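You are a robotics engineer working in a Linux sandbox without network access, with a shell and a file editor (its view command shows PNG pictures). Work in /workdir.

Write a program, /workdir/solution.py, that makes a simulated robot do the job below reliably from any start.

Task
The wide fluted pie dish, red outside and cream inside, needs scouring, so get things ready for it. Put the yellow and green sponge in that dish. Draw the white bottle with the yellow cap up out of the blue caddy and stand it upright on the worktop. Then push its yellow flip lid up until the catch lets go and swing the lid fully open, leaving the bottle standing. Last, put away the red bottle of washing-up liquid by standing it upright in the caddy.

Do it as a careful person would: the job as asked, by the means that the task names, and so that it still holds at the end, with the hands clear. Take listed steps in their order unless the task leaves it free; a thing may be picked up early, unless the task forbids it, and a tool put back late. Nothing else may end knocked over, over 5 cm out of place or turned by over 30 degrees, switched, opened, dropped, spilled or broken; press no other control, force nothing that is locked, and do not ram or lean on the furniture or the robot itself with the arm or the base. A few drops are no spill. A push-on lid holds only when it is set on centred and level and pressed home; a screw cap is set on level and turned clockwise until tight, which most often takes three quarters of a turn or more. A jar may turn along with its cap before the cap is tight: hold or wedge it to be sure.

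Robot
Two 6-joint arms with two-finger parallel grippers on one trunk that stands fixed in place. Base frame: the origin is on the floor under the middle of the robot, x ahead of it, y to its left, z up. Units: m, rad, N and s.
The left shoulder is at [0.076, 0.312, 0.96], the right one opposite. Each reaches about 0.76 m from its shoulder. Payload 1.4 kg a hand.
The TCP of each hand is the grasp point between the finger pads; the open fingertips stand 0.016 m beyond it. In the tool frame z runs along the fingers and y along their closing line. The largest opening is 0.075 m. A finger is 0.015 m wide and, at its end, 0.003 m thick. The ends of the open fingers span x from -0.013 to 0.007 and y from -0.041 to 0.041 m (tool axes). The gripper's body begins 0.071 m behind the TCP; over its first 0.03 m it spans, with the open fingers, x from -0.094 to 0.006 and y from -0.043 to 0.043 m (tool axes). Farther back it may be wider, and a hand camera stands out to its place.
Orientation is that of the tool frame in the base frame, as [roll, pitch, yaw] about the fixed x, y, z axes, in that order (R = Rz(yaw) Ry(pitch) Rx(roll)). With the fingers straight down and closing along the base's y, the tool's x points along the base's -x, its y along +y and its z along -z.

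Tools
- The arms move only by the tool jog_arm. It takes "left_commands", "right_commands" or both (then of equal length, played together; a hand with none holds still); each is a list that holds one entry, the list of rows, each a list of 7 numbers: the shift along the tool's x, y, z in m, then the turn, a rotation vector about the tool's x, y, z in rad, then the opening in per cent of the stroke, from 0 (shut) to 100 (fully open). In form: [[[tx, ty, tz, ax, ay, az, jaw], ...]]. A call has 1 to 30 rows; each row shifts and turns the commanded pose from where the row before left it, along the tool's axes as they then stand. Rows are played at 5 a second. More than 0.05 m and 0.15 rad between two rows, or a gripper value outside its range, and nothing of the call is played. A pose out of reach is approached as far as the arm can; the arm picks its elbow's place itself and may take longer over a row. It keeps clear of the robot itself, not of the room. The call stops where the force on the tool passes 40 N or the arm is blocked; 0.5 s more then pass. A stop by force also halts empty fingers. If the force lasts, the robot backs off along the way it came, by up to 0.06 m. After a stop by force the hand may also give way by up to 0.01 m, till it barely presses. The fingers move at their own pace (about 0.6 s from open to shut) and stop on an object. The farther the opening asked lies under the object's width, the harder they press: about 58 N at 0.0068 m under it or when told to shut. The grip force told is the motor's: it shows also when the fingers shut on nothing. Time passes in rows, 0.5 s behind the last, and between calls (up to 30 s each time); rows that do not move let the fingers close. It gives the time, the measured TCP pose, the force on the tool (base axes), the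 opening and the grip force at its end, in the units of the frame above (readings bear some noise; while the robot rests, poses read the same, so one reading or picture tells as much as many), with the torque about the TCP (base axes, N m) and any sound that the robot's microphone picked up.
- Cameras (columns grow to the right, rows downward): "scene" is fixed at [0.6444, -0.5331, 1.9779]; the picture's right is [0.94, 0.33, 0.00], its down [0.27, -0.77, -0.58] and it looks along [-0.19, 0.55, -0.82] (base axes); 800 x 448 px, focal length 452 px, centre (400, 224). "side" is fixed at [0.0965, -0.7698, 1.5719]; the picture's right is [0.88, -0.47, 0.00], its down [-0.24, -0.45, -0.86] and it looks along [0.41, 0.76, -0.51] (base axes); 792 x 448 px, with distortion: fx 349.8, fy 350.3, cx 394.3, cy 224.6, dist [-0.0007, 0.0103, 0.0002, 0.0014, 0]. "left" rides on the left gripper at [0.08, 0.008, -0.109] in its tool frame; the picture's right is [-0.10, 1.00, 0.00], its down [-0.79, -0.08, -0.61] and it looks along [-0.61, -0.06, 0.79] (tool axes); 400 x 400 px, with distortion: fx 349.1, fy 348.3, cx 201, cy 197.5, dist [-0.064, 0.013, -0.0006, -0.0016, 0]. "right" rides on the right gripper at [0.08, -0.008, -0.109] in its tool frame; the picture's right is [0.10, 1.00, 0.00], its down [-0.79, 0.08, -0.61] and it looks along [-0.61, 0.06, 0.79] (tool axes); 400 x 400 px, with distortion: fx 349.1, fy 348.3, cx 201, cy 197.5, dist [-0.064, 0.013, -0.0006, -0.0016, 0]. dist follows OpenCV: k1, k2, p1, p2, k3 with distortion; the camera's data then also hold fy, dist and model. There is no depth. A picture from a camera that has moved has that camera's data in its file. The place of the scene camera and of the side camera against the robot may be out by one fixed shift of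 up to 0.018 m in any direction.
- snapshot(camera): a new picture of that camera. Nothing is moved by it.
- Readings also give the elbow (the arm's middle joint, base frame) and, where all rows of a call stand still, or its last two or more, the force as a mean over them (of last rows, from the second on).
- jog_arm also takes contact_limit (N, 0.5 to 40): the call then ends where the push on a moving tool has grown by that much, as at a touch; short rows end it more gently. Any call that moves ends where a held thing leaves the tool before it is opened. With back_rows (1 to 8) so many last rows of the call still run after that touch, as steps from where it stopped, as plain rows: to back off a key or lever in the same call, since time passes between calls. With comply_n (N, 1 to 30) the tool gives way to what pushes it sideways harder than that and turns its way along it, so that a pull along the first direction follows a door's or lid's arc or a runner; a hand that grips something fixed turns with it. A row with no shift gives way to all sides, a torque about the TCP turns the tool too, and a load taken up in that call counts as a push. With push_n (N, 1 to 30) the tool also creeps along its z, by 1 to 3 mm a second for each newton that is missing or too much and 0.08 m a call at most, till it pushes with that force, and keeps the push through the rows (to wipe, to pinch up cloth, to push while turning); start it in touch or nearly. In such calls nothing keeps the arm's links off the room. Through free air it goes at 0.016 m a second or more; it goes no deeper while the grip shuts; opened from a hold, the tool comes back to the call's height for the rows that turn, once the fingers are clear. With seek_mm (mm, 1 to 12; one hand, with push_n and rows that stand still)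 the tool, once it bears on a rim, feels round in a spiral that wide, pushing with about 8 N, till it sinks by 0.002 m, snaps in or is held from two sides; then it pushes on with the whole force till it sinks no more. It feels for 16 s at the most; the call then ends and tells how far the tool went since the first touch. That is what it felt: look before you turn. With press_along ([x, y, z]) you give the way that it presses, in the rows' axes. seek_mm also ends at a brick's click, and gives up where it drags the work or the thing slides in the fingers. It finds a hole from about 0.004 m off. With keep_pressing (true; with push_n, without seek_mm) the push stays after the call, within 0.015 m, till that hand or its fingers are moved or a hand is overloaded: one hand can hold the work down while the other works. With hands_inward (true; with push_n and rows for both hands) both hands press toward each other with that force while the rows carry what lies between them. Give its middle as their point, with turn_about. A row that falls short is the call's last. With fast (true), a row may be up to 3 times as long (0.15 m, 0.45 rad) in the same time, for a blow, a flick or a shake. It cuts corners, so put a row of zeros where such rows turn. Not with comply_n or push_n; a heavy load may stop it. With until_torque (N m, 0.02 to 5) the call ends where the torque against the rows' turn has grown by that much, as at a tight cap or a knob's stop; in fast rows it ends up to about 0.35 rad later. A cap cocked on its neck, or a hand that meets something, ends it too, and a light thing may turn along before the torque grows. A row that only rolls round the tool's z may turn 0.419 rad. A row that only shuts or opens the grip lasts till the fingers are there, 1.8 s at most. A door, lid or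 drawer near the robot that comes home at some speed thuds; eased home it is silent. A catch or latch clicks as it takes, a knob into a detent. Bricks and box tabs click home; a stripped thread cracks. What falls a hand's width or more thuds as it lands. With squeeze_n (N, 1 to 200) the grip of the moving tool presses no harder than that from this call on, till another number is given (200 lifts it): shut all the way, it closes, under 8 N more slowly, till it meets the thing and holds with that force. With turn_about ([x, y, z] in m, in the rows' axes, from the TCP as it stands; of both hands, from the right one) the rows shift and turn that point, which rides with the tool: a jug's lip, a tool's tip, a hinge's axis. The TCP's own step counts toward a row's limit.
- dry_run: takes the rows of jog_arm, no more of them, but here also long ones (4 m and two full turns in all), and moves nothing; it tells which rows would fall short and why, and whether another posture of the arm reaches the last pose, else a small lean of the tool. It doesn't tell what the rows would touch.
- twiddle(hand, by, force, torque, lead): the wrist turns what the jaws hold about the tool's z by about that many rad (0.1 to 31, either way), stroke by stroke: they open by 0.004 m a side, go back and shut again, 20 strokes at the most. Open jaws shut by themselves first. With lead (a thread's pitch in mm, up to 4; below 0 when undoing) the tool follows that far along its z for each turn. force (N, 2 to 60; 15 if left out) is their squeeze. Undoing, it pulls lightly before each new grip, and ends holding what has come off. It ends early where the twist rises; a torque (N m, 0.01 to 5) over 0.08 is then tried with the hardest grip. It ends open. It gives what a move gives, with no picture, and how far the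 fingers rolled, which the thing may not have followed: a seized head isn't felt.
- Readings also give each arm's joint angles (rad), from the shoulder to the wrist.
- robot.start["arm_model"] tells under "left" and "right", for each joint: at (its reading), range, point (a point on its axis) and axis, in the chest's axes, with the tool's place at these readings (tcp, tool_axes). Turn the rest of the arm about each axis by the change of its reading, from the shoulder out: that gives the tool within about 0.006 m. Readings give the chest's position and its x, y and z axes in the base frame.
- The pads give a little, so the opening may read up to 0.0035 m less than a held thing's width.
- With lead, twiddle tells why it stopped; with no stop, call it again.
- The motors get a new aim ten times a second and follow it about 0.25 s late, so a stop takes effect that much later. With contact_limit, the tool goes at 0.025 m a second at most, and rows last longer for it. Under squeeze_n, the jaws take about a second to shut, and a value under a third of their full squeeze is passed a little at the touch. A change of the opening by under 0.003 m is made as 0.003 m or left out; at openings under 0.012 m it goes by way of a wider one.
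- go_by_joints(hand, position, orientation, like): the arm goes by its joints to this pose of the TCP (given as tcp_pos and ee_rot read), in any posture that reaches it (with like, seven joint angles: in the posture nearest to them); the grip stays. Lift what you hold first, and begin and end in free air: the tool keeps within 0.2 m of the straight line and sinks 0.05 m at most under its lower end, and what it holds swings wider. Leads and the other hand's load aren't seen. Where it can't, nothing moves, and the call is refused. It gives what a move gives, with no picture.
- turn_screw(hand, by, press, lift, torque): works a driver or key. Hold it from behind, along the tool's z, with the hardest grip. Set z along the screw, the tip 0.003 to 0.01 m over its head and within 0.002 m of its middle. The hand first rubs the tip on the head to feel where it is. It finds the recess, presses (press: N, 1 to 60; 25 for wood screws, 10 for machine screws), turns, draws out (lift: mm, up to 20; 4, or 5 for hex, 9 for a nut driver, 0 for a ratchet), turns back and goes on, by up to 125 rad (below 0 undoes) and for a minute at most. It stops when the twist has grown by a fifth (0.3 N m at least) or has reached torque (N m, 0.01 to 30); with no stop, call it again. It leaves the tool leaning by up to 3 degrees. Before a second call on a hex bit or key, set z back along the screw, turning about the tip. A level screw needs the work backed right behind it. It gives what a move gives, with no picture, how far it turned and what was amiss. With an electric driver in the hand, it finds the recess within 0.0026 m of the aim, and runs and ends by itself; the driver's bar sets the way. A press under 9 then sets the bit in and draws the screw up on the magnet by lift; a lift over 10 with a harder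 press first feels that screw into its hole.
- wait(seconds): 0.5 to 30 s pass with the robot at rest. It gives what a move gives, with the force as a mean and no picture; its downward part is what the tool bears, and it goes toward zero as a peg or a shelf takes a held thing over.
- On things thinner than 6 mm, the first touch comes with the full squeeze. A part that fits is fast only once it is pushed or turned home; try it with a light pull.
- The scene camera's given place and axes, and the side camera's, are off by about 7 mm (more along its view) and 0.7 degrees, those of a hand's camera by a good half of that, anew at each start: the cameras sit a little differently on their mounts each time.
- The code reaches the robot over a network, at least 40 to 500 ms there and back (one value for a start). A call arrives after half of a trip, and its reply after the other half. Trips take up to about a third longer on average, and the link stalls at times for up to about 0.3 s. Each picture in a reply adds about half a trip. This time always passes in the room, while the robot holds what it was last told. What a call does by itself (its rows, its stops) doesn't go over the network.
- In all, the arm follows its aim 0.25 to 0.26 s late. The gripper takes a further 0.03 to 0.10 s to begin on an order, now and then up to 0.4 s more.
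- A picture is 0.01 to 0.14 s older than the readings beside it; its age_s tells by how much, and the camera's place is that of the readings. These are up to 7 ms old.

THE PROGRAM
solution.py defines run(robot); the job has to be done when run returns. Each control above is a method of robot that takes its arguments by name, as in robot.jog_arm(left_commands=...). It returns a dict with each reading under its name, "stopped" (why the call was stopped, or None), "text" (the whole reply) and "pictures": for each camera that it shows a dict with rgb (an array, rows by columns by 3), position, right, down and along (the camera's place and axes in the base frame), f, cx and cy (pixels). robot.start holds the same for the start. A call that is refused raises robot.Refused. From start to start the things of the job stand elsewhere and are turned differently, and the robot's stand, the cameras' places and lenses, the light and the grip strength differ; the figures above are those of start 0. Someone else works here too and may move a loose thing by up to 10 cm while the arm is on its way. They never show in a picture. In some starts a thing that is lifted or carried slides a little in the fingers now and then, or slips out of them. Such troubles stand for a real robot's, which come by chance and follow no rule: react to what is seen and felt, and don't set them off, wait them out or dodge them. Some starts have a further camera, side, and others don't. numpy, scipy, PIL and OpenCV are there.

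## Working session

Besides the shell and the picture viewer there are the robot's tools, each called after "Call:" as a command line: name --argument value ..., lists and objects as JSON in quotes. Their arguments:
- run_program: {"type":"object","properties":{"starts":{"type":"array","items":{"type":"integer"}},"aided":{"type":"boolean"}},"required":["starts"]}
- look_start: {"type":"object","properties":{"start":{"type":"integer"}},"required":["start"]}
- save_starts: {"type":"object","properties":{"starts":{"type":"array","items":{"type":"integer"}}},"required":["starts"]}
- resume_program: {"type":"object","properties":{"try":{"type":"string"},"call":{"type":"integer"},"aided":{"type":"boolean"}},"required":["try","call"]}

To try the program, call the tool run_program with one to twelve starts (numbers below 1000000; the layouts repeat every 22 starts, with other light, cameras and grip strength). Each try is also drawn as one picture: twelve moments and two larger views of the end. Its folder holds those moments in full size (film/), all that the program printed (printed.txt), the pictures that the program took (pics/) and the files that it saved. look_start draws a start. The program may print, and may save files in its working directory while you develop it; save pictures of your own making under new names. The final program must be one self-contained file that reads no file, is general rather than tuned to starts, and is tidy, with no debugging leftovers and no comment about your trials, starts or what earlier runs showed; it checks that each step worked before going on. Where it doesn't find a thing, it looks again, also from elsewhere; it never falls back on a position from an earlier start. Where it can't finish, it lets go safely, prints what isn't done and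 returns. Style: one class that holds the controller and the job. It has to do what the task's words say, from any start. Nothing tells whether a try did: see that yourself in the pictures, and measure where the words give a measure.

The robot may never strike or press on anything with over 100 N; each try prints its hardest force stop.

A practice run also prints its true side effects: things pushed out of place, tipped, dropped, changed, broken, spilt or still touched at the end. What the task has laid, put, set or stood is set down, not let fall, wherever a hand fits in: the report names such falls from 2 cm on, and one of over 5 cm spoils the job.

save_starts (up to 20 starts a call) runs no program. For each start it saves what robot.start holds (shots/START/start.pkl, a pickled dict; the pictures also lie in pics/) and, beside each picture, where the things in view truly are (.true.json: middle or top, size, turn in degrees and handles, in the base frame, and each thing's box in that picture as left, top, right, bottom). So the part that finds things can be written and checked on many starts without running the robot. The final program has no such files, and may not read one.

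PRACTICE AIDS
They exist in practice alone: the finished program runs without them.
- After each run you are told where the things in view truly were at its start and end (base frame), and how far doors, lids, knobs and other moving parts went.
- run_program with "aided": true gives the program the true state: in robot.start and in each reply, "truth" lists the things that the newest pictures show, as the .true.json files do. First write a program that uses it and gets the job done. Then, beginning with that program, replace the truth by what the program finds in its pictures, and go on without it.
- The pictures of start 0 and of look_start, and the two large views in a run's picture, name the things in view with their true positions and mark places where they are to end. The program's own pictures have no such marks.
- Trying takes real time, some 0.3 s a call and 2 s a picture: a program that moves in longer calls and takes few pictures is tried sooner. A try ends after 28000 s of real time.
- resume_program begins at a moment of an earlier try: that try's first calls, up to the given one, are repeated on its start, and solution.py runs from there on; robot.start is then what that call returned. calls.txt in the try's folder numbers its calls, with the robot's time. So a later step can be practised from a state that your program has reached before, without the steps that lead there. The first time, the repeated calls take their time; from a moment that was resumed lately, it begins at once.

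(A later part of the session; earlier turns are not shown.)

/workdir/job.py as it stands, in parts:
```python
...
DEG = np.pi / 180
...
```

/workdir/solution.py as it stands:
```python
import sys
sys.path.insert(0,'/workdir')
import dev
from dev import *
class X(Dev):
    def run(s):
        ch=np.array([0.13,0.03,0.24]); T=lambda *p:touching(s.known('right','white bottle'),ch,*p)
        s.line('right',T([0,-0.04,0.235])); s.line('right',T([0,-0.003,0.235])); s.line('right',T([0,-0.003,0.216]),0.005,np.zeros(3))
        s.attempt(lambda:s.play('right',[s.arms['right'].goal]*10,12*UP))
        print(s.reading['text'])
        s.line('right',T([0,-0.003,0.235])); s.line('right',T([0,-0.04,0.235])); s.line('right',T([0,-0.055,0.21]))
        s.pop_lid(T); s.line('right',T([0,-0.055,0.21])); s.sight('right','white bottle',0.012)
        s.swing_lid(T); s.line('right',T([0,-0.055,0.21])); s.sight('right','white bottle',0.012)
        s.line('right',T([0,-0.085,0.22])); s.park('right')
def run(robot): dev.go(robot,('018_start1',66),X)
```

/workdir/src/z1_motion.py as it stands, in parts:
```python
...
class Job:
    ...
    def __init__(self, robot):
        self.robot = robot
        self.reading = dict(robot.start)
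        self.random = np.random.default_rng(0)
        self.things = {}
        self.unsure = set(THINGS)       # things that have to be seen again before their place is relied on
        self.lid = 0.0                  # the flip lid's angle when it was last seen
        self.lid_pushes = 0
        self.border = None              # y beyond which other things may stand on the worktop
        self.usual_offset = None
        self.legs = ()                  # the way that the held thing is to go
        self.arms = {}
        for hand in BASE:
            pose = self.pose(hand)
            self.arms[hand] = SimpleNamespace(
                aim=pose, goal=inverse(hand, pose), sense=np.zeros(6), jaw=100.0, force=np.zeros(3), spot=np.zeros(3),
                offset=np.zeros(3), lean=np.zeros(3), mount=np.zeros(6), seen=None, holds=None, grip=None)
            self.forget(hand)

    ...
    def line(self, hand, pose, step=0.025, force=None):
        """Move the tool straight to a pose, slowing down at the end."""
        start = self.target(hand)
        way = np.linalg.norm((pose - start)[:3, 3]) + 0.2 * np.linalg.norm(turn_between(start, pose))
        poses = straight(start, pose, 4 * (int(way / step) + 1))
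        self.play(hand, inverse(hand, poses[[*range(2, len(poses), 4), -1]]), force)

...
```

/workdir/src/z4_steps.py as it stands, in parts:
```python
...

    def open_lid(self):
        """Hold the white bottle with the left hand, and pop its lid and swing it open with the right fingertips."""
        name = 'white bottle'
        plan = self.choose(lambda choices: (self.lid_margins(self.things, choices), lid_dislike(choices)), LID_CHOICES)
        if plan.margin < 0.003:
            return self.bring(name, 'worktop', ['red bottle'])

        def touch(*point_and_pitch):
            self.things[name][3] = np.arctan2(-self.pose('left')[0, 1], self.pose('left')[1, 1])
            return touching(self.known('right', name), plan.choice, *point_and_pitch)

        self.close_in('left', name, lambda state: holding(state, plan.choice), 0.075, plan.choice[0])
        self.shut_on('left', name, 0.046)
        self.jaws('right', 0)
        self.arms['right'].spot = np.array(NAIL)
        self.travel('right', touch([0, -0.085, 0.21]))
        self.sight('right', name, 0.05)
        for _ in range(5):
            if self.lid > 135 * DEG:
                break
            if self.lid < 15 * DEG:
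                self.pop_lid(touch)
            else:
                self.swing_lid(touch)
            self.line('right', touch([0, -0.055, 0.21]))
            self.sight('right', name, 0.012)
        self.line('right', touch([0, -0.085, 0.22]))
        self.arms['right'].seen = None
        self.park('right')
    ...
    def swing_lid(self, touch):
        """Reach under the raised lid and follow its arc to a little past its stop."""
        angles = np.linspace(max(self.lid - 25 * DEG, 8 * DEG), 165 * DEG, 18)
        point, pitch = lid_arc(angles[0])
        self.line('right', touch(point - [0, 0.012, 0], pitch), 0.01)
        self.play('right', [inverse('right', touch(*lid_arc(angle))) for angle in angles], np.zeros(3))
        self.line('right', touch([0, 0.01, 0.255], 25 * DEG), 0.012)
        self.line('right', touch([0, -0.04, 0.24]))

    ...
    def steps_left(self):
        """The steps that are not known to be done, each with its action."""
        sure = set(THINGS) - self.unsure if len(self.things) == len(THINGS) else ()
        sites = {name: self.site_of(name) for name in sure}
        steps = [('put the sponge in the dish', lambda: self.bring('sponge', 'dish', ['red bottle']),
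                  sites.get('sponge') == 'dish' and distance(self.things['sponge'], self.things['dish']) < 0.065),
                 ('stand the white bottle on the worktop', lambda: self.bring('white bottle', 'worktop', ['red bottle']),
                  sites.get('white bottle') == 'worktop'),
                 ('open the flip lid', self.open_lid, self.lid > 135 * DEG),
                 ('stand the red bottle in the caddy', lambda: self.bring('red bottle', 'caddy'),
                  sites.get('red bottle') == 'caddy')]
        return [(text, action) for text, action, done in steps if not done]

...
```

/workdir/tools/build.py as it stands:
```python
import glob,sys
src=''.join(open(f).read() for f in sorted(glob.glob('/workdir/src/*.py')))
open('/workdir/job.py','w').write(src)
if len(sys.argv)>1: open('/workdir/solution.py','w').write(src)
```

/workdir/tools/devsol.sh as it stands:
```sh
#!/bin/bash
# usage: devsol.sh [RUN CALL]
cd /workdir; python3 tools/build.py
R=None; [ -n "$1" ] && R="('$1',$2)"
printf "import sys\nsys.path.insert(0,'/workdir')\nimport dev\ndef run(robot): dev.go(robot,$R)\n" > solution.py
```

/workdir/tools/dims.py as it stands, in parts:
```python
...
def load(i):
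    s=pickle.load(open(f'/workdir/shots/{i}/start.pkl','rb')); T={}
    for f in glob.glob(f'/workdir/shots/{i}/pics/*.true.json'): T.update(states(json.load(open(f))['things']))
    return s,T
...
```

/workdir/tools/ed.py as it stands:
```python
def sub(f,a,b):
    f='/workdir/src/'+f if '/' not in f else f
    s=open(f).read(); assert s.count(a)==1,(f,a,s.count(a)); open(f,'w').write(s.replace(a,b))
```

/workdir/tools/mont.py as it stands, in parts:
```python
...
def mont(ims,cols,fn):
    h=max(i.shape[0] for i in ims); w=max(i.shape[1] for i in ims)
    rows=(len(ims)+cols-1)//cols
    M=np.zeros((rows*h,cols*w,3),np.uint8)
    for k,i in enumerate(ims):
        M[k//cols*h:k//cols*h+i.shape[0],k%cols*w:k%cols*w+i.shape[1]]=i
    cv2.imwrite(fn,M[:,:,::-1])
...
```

Call:
resume_program --try "018_start1" --call 66 --aided true

```text
start 1: the program ran to its end; ended at 187 s after 25 calls; force stops 0; side effects: cream cleaner is still touched; picture: runs/020_start1/film.png
truly, at the start (base frame, m): sponge middle [0.412, -0.03, 0.939]; pie dish middle [0.653, -0.165, 0.945], turned -88.0 degrees; cream cleaner middle [0.541, 0.198, 1.03], turned -90.0 degrees; main worktop top [0.74, -0.06, 0.923], turned -90.0 degrees; cream cleaner flip lid middle [0.541, 0.198, 1.137], turned to -0.0 degrees (shut 0.0, open 150.0); washing-up liquid middle [0.421, -0.188, 1.035], turned -99.0 degrees; carry caddy middle [0.6, 0.288, 1.028], turned -90.0 degrees; grey-blue bowl middle [0.55, -0.502, 0.965], turned -90.0 degrees; cutlery drawer middle [0.575, 0.499, 0.718], slid to 0.0 (shut 0.0, open 0.42)
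truly, at the end (base frame, m): sponge middle [0.657, -0.206, 0.946]; pie dish middle [0.653, -0.165, 0.945], turned -88.0 degrees; cream cleaner middle [0.432, 0.017, 1.026], turned -65.0 degrees; main worktop top [0.74, -0.06, 0.923], turned -90.0 degrees; cream cleaner flip lid middle [0.467, 0.034, 1.137], turned to 150.0 degrees (shut 0.0, open 150.0); washing-up liquid middle [0.421, -0.188, 1.035], turned -99.0 degrees; carry caddy middle [0.6, 0.288, 1.028], turned -90.0 degrees; grey-blue bowl middle [0.55, -0.502, 0.965], turned -90.0 degrees
truly, parts that move: cream cleaner flip lid turns from 0 (shut) to 150 (open) degrees: -0 at the start, -0 to 150 on the way, 150 at the end; cutlery drawer slides from 0 (shut) to 420 (open) mm: 0 at the start, 0 to 0 on the way, 0 at the end
2.262, -0.648, 0.81, -0.091]
left_elbow: [0.081, 0.2909, 1.2241]
right_tcp_pos: [0.4029, 0.0059, 1.1649]
right_ee_rot: [1.562, -0.009, 2.222]
right_ft_force: [0.2, -0.2, 0.6]
right_moment: [-0.03, 0.1, -0.02]
right_finger_gap: 0.0
right_grasp_force: 38.7
right_joint angles: [0.621, -0.182, 0.0, 2.222, -0.478, 1.541, 1.58]
right_elbow: [0.0372, -0.316, 1.2202]
chest position: [0.0, 0.0, 0.9601]
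chest axes: [[1.0, 0.0, 0.0], [0.0, 1.0, 0.0], [0.0, 0.0, 1.0]]
stops so far: 1
[72] 148.7 R line p=(404,4,1182) hp=37,0 e=(1,-1,-1) 0.2d aim=(0,-2,7) w=0.0 gap=0.0
[73] 150.1 R line p=(370,-10,1182) hp=37,0 e=(1,-0,-0) 0.4d aim=(-2,-1,-2) w=0.0 gap=0.0
[74] 151.5 R line p=(357,-16,1159) hp=37,0 e=(1,-0,1) 0.2d aim=(-3,-1,2) w=0.0 gap=0.0
[75] 153.1 R pop_lid>line p=(375,-6,1148) hp=37,-0 e=(-0,0,2) 0.5d aim=(1,1,5) w=0.0 gap=0.0
[76] sight R white bottle (0.423,0.015,0.945,-65) reach 0.012 lean [5. 2.] sup 1.00  offset (-20,-17,22) vs true (-8,-1,22) -0
[77] 154.8 R pop_lid>line p=(379,-8,1145) hp=38,-0 e=(0,-0,1) 0.3d aim=(1,1,5) w=0.0 gap=0.0
[78] sight R white bottle (0.423,0.014,0.945,-67) reach 0.012 lean [4.9 1.2] sup 1.00  offset (-20,-18,22) vs true (-8,-2,22) -2
[79] 157.3 R pop_lid>line p=(391,-2,1145) hp=37,-0 e=(-0,-0,1) 0.4d aim=(3,2,4) w=0.0 gap=0.0
[80] 162.1 R pop_lid p=(382,-11,1248) hp=36,-18 e=(-11,-10,99) 18.4d aim=(-2,-2,8) w=0.0 gap=0.0
[81] 163.5 R pop_lid>line p=(354,-32,1247) hp=36,-18 e=(-0,1,-1) 0.2d aim=(-1,-2,-3) w=0.0 gap=0.0
[82] 165.9 R line p=(358,-17,1152) hp=37,0 e=(-0,-1,-3) 0.3d aim=(1,1,-7) w=0.0 gap=0.0
[83] sight R white bottle (0.425,0.019,0.949,-64) reach 0.012 lean [ 3.5 -0.3] sup 0.56 lid 60/81.7 offset (-17,-13,26) vs true (-7,2,26) 1
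[84] 170.0 R swing_lid>line p=(399,4,1179) hp=40,14 e=(-0,0,-0) 0.3d aim=(1,0,0) w=0.0 gap=0.0
[85] 174.4 R swing_lid p=(455,32,1171) hp=40,24 e=(-0,0,4) 0.7d aim=(2,0,-7) w=0.0 gap=0.0
[86] 176.4 R swing_lid>line p=(423,16,1209) hp=40,25 e=(1,1,-2) 0.3d aim=(-3,-1,9) w=0.0 gap=0.0
[87] 178.6 R swing_lid>line p=(376,-8,1192) hp=40,-0 e=(-0,0,3) 0.3d aim=(-2,-1,2) w=0.0 gap=0.0
[88] 180.0 R line p=(362,-14,1159) hp=40,-0 e=(-0,0,-0) 0.3d aim=(-2,-1,2) w=0.0 gap=0.0
[89] sight R white bottle (0.426,0.019,0.945,-64) reach 0.012 lean [3.6 5.1] sup 0.91 lid 140/150.0 offset (-16,-13,22) vs true (-6,2,22) 1
[90] 182.8 R line p=(337,-28,1164) hp=40,-0 e=(0,-0,-0) 0.3d aim=(-2,-1,-2) w=0.0 gap=0.0
[91] 187.2 R park>travel>swing p=(279,-300,1178) hp=-0,31 e=(-1,0,-2) 0.9d aim=(-0,-2,2) w=0.0 gap=0.0
```

```bash
cd /workdir && cat runs/020*/printed.txt | cut -c1-200
```

```text
[67] 140.2 R line p=(369,-10,1181) hp=37,0 e=(-0,-1,-1) 0.1d aim=(-0,-1,7) w=0.0 gap=0.0
[68] 141.6 R line p=(403,6,1183) hp=37,-0 e=(0,1,0) 0.3d aim=(2,0,6) w=0.0 gap=0.0
[69] 143.4 R line p=(402,5,1165) hp=37,0 e=(-1,-0,2) 0.1d aim=(2,0,-4) w=0.0 gap=0.0
  !!stopped 70 stopped in row 11 (right hand): the arm was blocked; the commanded pose is now the measured one
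[71] 147.5 R  p=(403,6,1165) hp=37,-1 e=(0,0,-2) 0.4d aim=(-0,0,2) w=0.0 gap=0.0
Trouble: the right arm stopped: stopped in row 11 (right hand): the arm was blocked; the commanded pose is now the measured one
time: 147.5
left_tcp_pos: [0.4247, 0.0249, 1.0573]
left_ee_rot: [2.192, 1.505, 1.03]
left_ft_force: [-0.1, 0.8, 1.0]
left_moment: [-0.02, 0.01, -0.04]
left_finger_gap: 0.0452
left_grasp_force: 56.1
left_joint angles: [0.4, 0.01, 0.0, 2.262, -0.648, 0.81, -0.091]
left_elbow: [0.081, 0.2909, 1.2241]
right_tcp_pos: [0.4029, 0.0059, 1.1649]
right_ee_rot: [1.562, -0.009, 2.222]
right_ft_force: [0.2, -0.2, 0.6]
right_moment: [-0.03, 0.1, -0.02]
right_finger_gap: 0.0
right_grasp_force: 38.7
right_joint angles: [0.621, -0.182, 0.0, 2.222, -0.478, 1.541, 1.58]
right_elbow: [0.0372, -0.316, 1.2202]
chest position: [0.0, 0.0, 0.9601]
chest axes: [[1.0, 0.0, 0.0], [0.0, 1.0, 0.0], [0.0, 0.0, 1.0]]
stops so far: 1
[72] 148.7 R line p=(404,4,1182) hp=37,0 e=(1,-1,-1) 0.2d aim=(0,-2,7) w=0.0 gap=0.0
[73] 150.1 R line p=(370,-10,1182) hp=37,0 e=(1,-0,-0) 0.4d aim=(-2,-1,-2) w=0.0 gap=0.0
[74] 151.5 R line p=(357,-16,1159) hp=37,0 e=(1,-0,1) 0.2d aim=(-3,-1,2) w=0.0 gap=0.0
[75] 153.1 R pop_lid>line p=(375,-6,1148) hp=37,-0 e=(-0,0,2) 0.5d aim=(1,1,5) w=0.0 gap=0.0
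[76] sight R white bottle (0.423,0.015,0.945,-65) reach 0.012 lean [5. 2.] sup 1.00  offset (-20,-17,22) vs true (-8,-1,22) -0
[77] 154.8 R pop_lid>line p=(379,-8,1145) hp=38,-0 e=(0,-0,1) 0.3d aim=(1,1,5) w=0.0 gap=0.0
[78] sight R white bottle (0.423,0.014,0.945,-67) reach 0.012 lean [4.9 1.2] sup 1.00  offset (-20,-18,22) vs true (-8,-2,22) -2
[79] 157.3 R pop_lid>line p=(391,-2,1145) hp=37,-0 e=(-0,-0,1) 0.4d aim=(3,2,4) w=0.0 gap=0.0
[80] 162.1 R pop_lid p=(382,-11,1248) hp=36,-18 e=(-11,-10,99) 18.4d aim=(-2,-2,8) w=0.0 gap=0.0
[81] 163.5 R pop_lid>line p=(354,-32,1247) hp=36,-18 e=(-0,1,-1) 0.2d aim=(-1,-2,-3) w=0.0 gap=0.0
[82] 165.9 R line p=(358,-17,1152) hp=37,0 e=(-0,-1,-3) 0.3d aim=(1,1,-7) w=0.0 gap=0.0
[83] sight R white bottle (0.425,0.019,0.949,-64) reach 0.012 lean [ 3.5 -0.3] sup 0.56 lid 60/81.7 offset (-17,-13,26) vs true (-7,2,26) 1
[84] 170.0 R swing_lid>line p=(399,4,1179) hp=40,14 e=(-0,0,-0) 0.3d aim=(1,0,0) w=0.0 gap=0.0
[85] 174.4 R swing_lid p=(455,32,1171) hp=40,24 e=(-0,0,4) 0.7d aim=(2,0,-7) w=0.0 gap=0.0
[86] 176.4 R swing_lid>line p=(423,16,1209) hp=40,25 e=(1,1,-2) 0.3d aim=(-3,-1,9) w=0.0 gap=0.0
[87] 178.6 R swing_lid>line p=(376,-8,1192) hp=40,-0 e=(-0,0,3) 0.3d aim=(-2,-1,2) w=0.0 gap=0.0
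[88] 180.0 R line p=(362,-14,1159) hp=40,-0 e=(-0,0,-0) 0.3d aim=(-2,-1,2) w=0.0 gap=0.0
[89] sight R white bottle (0.426,0.019,0.945,-64) reach 0.012 lean [3.6 5.1] sup 0.91 lid 140/150.0 offset (-16,-13,22) vs true (-6,2,22) 1
[90] 182.8 R line p=(337,-28,1164) hp=40,-0 e=(0,-0,-0) 0.3d aim=(-2,-1,-2) w=0.0 gap=0.0
[91] 187.2 R park>travel>swing p=(279,-300,1178) hp=-0,31 e=(-1,0,-2) 0.9d aim=(-0,-2,2) w=0.0 gap=0.0
```

```bash
cd /workdir && export OMP_NUM_THREADS=1 && python3 - <<'E'
import sys; sys.path.insert(0,'tools')
from ed import sub
sub('z4_steps.py','''            if self.lid > 135 * DEG:
                break
            if self.lid < 15''','''            if self.lid_is_open():
                break
            if self.lid < 15''')
sub('z4_steps.py','''self.open_lid, self.lid > 135 * DEG),''','''self.open_lid, self.lid_is_open()),''')
sub('z4_steps.py','''    def open_lid(self):''','''    def lid_is_open(self):
        return self.lid_swung and self.lid > 135 * DEG

    def open_lid(self):''')
sub('z4_steps.py','''np.linspace(max(self.lid - 25 * DEG, 8 * DEG), 165 * DEG, 18)''','''np.linspace(np.clip(self.lid - 25 * DEG, 8 * DEG, 25 * DEG), 165 * DEG, 18)''')
sub('z4_steps.py','''        self.line('right', touch([0, 0.01, 0.255], 25 * DEG), 0.012)
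''','''        self.lid_swung = True
        self.line('right', touch([0, 0.01, 0.255], 25 * DEG), 0.012)
''')
sub('z1_motion.py','''        self.lid_pushes = 0
''','''        self.lid_pushes, self.lid_swung = 0, False
''')
E
python3 tools/build.py; (python3 tools/mock3.py 0 11 > /tmp/a.txt 2>&1 & python3 tools/mock3.py 11 22 > /tmp/b.txt 2>&1; wait); cat /tmp/a.txt /tmp/b.txt | cut -c1-220;  (python3 tools/s2.py 0 20 > /tmp/a.txt 2>&1 & python3 tools/s2.py 20 40 > /tmp/b.txt 2>&1; wait); cat /tmp/a.txt /tmp/b.txt | cut -c1-220
```

```text
0 13s rows 564 calls 66 pics 25 33 33 |sRd(20) 23 27 31 |wLw(19) 58 31 49 |lid [h130 p3 s12 m20 at 0.44 yaw -54] 36 41 47 29 |rRc(28) 53 19 62
1 14s rows 551 calls 66 pics 25 30 30 |sRd(14) 25 38 7 |wLw(26) 58 31 52 |lid [h130 p1 s13 m27 at 0.44 yaw -62] 44 43 45 37 |rLc(34) 64 34 63
2 34s rows 615 calls 79 pics 30 27 27 |rRw+sRd(25) 60 58 61 |sRd(25) 48 47 26 |wLw(20) 58 31 51 |lid [h130 p2 s14 m32 at 0.44 yaw -59] 46 57 59 44 |rRc(24) 41 28 43
3 32s rows 598 calls 79 pics 30 26 26 |rRw+sRd(23) 55 41 60 |sRd(23) 53 43 20 |wLw(32) 59 31 52 |lid [h130 p3 s14 m34 at 0.44 yaw -81] 41 55 57 39 |rLc(23) 70 23 62
4 54s rows 647 calls 79 pics 30 29 29 |sRd(13) 14 31 21 |rRw+wLw(25) 60 58 53 |wLw(25) 58 31 54 |lid [h130 p3 s14 m34 at 0.44 yaw -71] 35 57 59 39 |rRc(21) 70 24 61
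5 34s rows 609 calls 79 pics 30 28 28 |rRw+sRd(25) 70 41 60 |sRd(25) 55 46 26 |wLw(26) 59 31 46 |lid [h130 p3 s14 m34 at 0.44 yaw -80] 40 56 58 38 |rLc(33) 68 34 53
6 14s rows 541 calls 66 pics 25 35 35 |sRd(23) 55 34 20 |wLw(22) 58 31 51 |lid [h130 p2 s13 m31 at 0.44 yaw -60] 44 58 59 41 |rRc(30) 46 16 46
7 14s rows 553 calls 66 pics 25 34 34 |sRd(23) 33 34 20 |wLw(31) 59 31 54 |lid [h130 p3 s14 m34 at 0.44 yaw -81] 36 55 57 38 |rRc(21) 68 32 60
8 53s rows 623 calls 79 pics 30 29 29 |sRd(21) 41 24 43 |rRw+wLw(20) 67 62 56 |wLw(20) 59 31 48 |lid [h130 p3 s14 m33 at 0.44 yaw -65] 45 52 54 38 |rRc(31) 70 19 61
9 14s rows 544 calls 66 pics 25 34 34 |sRd(25) 55 43 26 |wLw(18) 57 31 53 |lid [h130 p3 s14 m33 at 0.44 yaw -56] 34 55 57 34 |rRc(29) 70 15 58
10 34s rows 643 calls 79 pics 30 29 29 |rRw+sRd(23) 70 53 60 |sRd(23) 46 41 21 |wLw(23) 58 31 53 |lid [h130 p3 s14 m34 at 0.44 yaw -66] 44 57 59 38 |rRc(26) 32 35 62
11 12s rows 560 calls 66 pics 25 35 35 |sRd(17) 20 36 26 |wLw(21) 58 31 49 |lid [h130 p3 s14 m33 at 0.44 yaw -65] 45 53 55 39 |rRc(30) 70 34 61
12 14s rows 542 calls 66 pics 25 32 32 |sRd(25) 54 33 26 |wLw(18) 57 31 51 |lid [h130 p2 s13 m25 at 0.44 yaw -51] 43 32 38 35 |rRc(20) 61 11 51
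13 12s rows 539 calls 66 pics 25 33 33 |sRd(15) 55 36 11 |wLw(23) 58 31 49 |lid [h130 p2 s13 m31 at 0.44 yaw -62] 42 58 60 39 |rRc(30) 53 19 49
14 36s rows 616 calls 79 pics 30 22 22 |rRw+sRd(25) 69 49 54 |sRd(25) 55 36 25 |wLw(21) 59 31 47 |lid [h130 p3 s14 m33 at 0.44 yaw -69] 40 51 54 38 |rLc(13) 59 33 63
15 15s rows 542 calls 66 pics 25 34 34 |sRd(26) 30 47 27 |wRw(15) 48 31 52 |lid [h130 p5 s11 m20 at 0.44 yaw -66] 20 29 29 18 |rRc(34) 69 31 63
16 55s rows 659 calls 79 pics 30 34 34 |sRd(14) 51 36 16 |rLw+wRw(26) 57 34 46 |wRw(25) 58 31 43 |lid [h130 p2 s13 m32 at 0.44 yaw -68] 39 34 34 31 |rLc(23) 51 23 61
17 15s rows 550 calls 66 pics 25 31 31 |sRd(17) 51 27 15 |wRw(15) 57 31 46 |lid [h130 p3 s12 m18 at 0.44 yaw -50] 34 28 31 27 |rRc(31) 70 12 61
18 31s rows 600 calls 79 pics 30 30 30 |rRw+sRd(25) 70 42 60 |sRd(25) 53 45 26 |wLw(31) 59 31 52 |lid [h130 p3 s14 m34 at 0.44 yaw -81] 41 56 58 39 |rLc(32) 69 34 56
19 34s rows 637 calls 79 pics 30 34 34 |rRw+sRd(27) 57 37 61 |sRd(27) 36 34 31 |wLw(21) 59 31 50 |lid [h130 p3 s14 m33 at 0.44 yaw -68] 33 52 55 39 |rLc(23) 44 23 60
20 16s rows 527 calls 66 pics 25 30 30 |sLd(16) 50 31 20 |wLw(22) 58 31 50 |lid [h130 p4 s13 m25 at 0.44 yaw -55] 25 30 33 21 |rLc(33) 70 34 63
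21 15s rows 540 calls 66 pics 25 33 33 |sRd(26) 38 27 40 |wLw(21) 58 31 52 |lid [h130 p2 s12 m23 at 0.44 yaw -63] 40 59 60 35 |rRc(30) 69 19 54
0 [(np.True_, [-0.6, -1.5, 0.5]), (np.True_, [1.5, 3.6, -2.4])] dish( -3,  8,  0) caddy(  1, 14,  0) white( -1, 15, -0) red( -0,  9, -2) sponge(  1,  9, -1) 0.3 4.3
1 [(np.True_, [-2.1, -2.8, 6.7]), (np.True_, [2.7, 2.4, -3.9])] dish( 17, 24,  0) caddy( 11, 21,  0) white( 15, 16, -0) red( 12, 17, -4) sponge(  9, 19, -1) 0.1 3.8
2 [(np.True_, [-0.5, -3.2, 1.8]), (np.True_, [3.2, -1.1, -6.5])] dish( 15,-59,  0) caddy(  4,-37,  2) white(  1,-54, -0) red( -0,-63, -3) sponge( -3,-52,  5) 0.2 4.0
3 [(np.True_, [9.2, 2.5, -2.7]), (np.True_, [0.9, -2.7, -7.6])] dish( -8,  4,  0) caddy( -5, -3, -0) white( -5, -6,  0) red MISSING sponge( -3,  4, -0) 0.1 3.9
4 [(np.True_, [-0.2, 3.0, -0.8]), (np.True_, [-0.4, -0.7, -7.5])] dish( 17, -3,  0) caddy( 11, -2,  0) white( 12, -5, -0) red( 10, -6,  7) sponge( 11, -4,  2) 0.2 2.6
5 [(np.True_, [4.4, -1.0, -5.8]), (np.True_, [0.7, -1.0, 2.8])] dish( 26,-18,  0) caddy( 28, -8, -0) white( 30,-19, -0) red( 27,-24,  8) sponge( 26,-17,  1) 0.2 3.9
6 [(np.True_, [-7.1, 0.1, -4.6]), (np.True_, [2.0, -2.8, -6.3])] dish( -4, -1,  0) caddy( -5, -2, -0) white( -3, -9, -0) red( -6, -8, -2) sponge( -9, -6, -0) 0.1 3.9
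7 [(np.True_, [3.5, 2.5, -1.0]), (np.True_, [-9.2, -0.5, 2.9])] dish( 10, -2,  0) caddy(  9,  8, -0) white(  7, 15, -0) red(  5,  3,  1) sponge(  6,  3, -0) 0.2 3.7
8 [(np.True_, [-1.6, -4.3, 0.9]), (np.True_, [4.4, -3.1, -8.0])] dish(  2,  1,  0) caddy(  5,  7,  0) white(  3,  9,  0) red(  4,  3, -1) sponge(  5,  1,  1) 0.1 2.5
9 [(np.True_, [2.0, -0.4, 0.2]), (np.True_, [3.2, 0.4, -3.1])] dish(-18, 22,  0) caddy(-24, 25,  0) white(-18, 25,  0) red(-18, 19,  1) sponge(-23, 21,  0) 0.1 3.5
10 [(np.True_, [-7.8, -1.8, 3.0]), (np.True_, [-0.8, -2.6, -0.5])] dish(-22,-10,  0) caddy(-15,-11, -1) white(-14,-15, -0) red(-18,-13,-11) sponge(-18,-10, -0) 0.1 3.8
11 [(np.True_, [-1.2, -3.2, 2.6]), (np.True_, [-4.2, 3.2, 5.4])] dish( 20, 15,  0) caddy( 15, 22, -0) white( 17, 23,  0) red( 12, 16,  0) sponge( 13, 17, -0) 0.2 2.8
12 [(np.True_, [1.1, 2.2, 0.8]), (np.True_, [1.6, 2.3, -6.3])] dish( 13,-14,  0) caddy(  7,-10, -1) white(  8,-14, -0) red(  3,-13, 14) sponge(  5, -7, -0) 0.1 3.7
13 [(np.True_, [9.0, 2.6, -6.4]), (np.True_, [8.4, -2.4, -5.8])] dish( -9,-22,  0) caddy(  3,-16, -1) white(  4,-19, -0) red( -5,-20, -3) sponge( -3,-16, -1) 0.3 3.8
14 [(np.False_, [0.0, 0.0, 0.0]), (np.True_, [-4.7, -1.3, -0.6])] dish( -4, 13,  0) caddy( -1,  6, -0) white(  1,  5, -0) red( -1, 11,  1) sponge( -0,  9,  0) 0.2 3.8
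15 [(np.True_, [1.1, -0.3, -1.2]), (np.True_, [3.5, 0.1, -4.3])] dish( 18,  5,  0) caddy( 18,  5,  0) white( 19, -3, -0) red( 20,  0,  2) sponge( 18,  3, -3) 0.2 3.4
16 [(np.True_, [4.8, -5.5, -5.1]), (np.True_, [-1.4, -2.5, -0.8])] dish(  7, 38,  0) caddy(  5, 23,  0) white(  7, 25, -0) red(  8, 41, -8) sponge( 11, 36,  0) 0.2 3.6
17 [(np.True_, [2.9, 2.1, -0.5]), (np.True_, [0.9, 0.3, 0.9])] dish( 13, -9,  0) caddy( 11, -8, -0) white( 11,-13, -0) red(  7,-13, -5) sponge(  9,-10, -1) 0.1 3.6
18 [(np.True_, [0.1, -0.5, 0.3]), (np.True_, [3.6, 2.4, -2.6])] dish( -9, 10,  0) caddy( -6, 24, -0) white( -7, 27,  0) red( -8, 11, -1) sponge( -9, 14, -0) 0.2 3.6
19 [(np.True_, [0.7, 1.5, -2.1]), (np.True_, [-2.0, -1.3, -1.7])] dish(  7, 14,  0) caddy( -0, 38,  1) white(  4, 50,  0) red(  1, 27,  3) sponge( -1, 30, -0) 0.2 4.0
20 [(np.True_, [-3.2, 1.1, 0.2]), (np.True_, [-2.6, 1.2, -2.8])] dish(  8,-30,  0) caddy(  6,-18, -0) white(  7,-24, -0) red(  4,-30, -1) sponge(  4,-23, -1) 0.4 3.7
21 [(np.True_, [0.0, -1.8, 1.6]), (np.True_, [3.2, -5.0, -0.1])] dish(  6, 22,  0) caddy(  7, 42, -1) white(  2, 49, -0) red(  3, 29,  5) sponge(  2, 34,  1) 0.3 3.7
22 [(np.True_, [2.2, 3.0, -4.5]), (np.True_, [3.0, -1.4, -0.3])] dish(  0, 11,  0) caddy( -7,  8,  1) white(-11,  6,  0) red( -4,  4, 11) sponge( -7,  9,  1) 0.2 4.1
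23 [(np.True_, [0.6, 0.6, -1.8]), (np.True_, [3.1, 1.4, -0.8])] dish(  5, -6,  0) caddy(  6, -6,  0) white(  8, -3,  0) red(  8, -3, -2) sponge(  7, -7, -0) 0.2 2.8
24 [(np.True_, [4.0, 2.6, -4.4]), (np.True_, [-3.0, 1.1, 0.3])] dish( 18,  2,  0) caddy( 15,  2,  0) white( 16, -2, -0) red( 16,  5, -0) sponge( 15,  3,  2) 0.1 2.8
25 [(np.True_, [-1.3, 2.2, 4.0]), (np.True_, [-9.3, -3.1, 2.4])] dish(  4,  1,  0) caddy( -1, 11, -0) white( -2, 15, -0) red( -3,  4, -1) sponge( -2,  4,  1) 0.1 2.9
26 [(np.True_, [-3.3, 1.4, -7.0]), (np.True_, [1.0, -1.5, 1.0])] dish( -2,-10,  0) caddy( -1, -9, -1) white( -1,-14, -0) red( -7,-13, 10) sponge( -6, -9, -1) 0.2 3.6
27 [(np.True_, [1.2, 1.6, -6.8]), (np.True_, [5.8, -2.2, -5.7])] dish( 27,-43,  0) caddy( 19,-26,  1) white( 18,-39, -0) red( 15,-58,  9) sponge( 12,-44,  1) 0.1 3.2
28 [(np.True_, [4.0, 0.9, -12.6]), (np.True_, [1.8, 0.8, -2.6])] dish( 18,-17,  0) caddy(  9, -6, -0) white( 13,-19, -0) red(  8,-24, -5) sponge(  6,-16,  0) 0.1 3.2
29 [(np.True_, [2.9, -7.1, -1.3]), (np.True_, [5.9, -4.4, -11.1])] dish(  3, -2,  0) caddy(  4, 12, -0) white(  3, 14, -0) red(  0,  3, -1) sponge(  1,  7, -1) 0.2 3.5
30 [(np.True_, [2.4, 8.3, -2.6]), (np.True_, [6.3, 5.6, -5.4])] dish(  1,-19,  0) caddy(  3,-21, -1) white(  3,-22, -0) red( -3,-21,  6) sponge( -3,-19,  0) 0.2 4.0
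31 [(np.True_, [-0.1, -0.6, -9.3]), (np.True_, [2.7, 0.5, 2.5])] dish(-19, 13,  0) caddy(-15, 23, -0) white(-16, 28,  0) red(-14, 12,  2) sponge(-17, 15,  1) 0.1 3.3
32 [(np.True_, [-2.9, -6.1, -3.1]), (np.True_, [7.8, 1.5, -10.1])] dish( 27,-10,  0) caddy( 26, -5, -0) white( 24, -4,  0) red( 20, -4, -3) sponge( 23, -6, -1) 0.2 3.9
33 [(np.True_, [1.6, -5.7, -3.2]), (np.True_, [-4.0, -2.4, -3.6])] dish( 27, -4,  0) caddy( 24, -3, -0) white( 28,-10, -0) red( 22,-12, -2) sponge( 21, -7,  0) 0.2 2.6
34 [(np.True_, [1.8, 2.2, 3.1]), (np.True_, [3.4, -3.4, -5.3])] dish(  0,-37,  0) caddy( -2,-20, -0) white( -6,-29, -0) red( -8,-30, 11) sponge MISSING 0.1 3.3
35 [(np.True_, [-0.9, 1.5, 2.8]), (np.True_, [-1.8, 0.1, -4.0])] dish( -8, -2,  0) caddy( -3, -0,  0) white(  1, -3, -0) red( -4, -3,  0) sponge( -5, -2,  1) 0.2 3.8
36 [(np.False_, [0.0, 0.0, 0.0]), (np.True_, [-2.2, -4.6, -2.9])] dish(-19, -4,  0) caddy(-16,-11, -0) white(-16,-14,  0) red(-16,-11, -4) sponge(-16, -8, -1) 0.2 3.4
37 [(np.True_, [1.9, -1.4, -5.7]), (np.True_, [-1.6, -0.8, -1.7])] dish( -9, -8,  0) caddy( -8,-11,  0) white( -8,-17,  0) red( -7,-15,  2) sponge( -8,-13, -3) 0.2 4.0
38 [(np.True_, [-2.0, 0.5, -1.5]), (np.True_, [-3.7, 2.1, 1.0])] dish( 17, 29,  0) caddy( 11, 40,  0) white( 12, 42,  0) red(  6, 29, -3) sponge(  6, 32,  1) 0.2 4.0
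39 [(np.True_, [0.8, 1.2, -4.1]), (np.True_, [1.6, -1.2, -0.9])] dish( 13,-25,  0) caddy(  9,-12, -2) white( 13,-22, -0) red(  7,-37, -3) sponge(  4,-25,  0) 0.2 3.4
```

```bash
cd /workdir && python3 - <<'E'
import sys; sys.path.insert(0,'tools')
from dims import *
ims=[]
for i in (3,34):
    st,T=load(i); im=st['pictures']['scene']['rgb'][120:400,200:600]; ims.append(cv2.resize(np.ascontiguousarray(im),None,fx=2,fy=2,interpolation=cv2.INTER_CUBIC))
mont(ims,2,'view/p.png')
E
tools/devsol.sh; cat solution.py
```

```text
import sys
sys.path.insert(0,'/workdir')
import dev
def run(robot): dev.go(robot,None)
```

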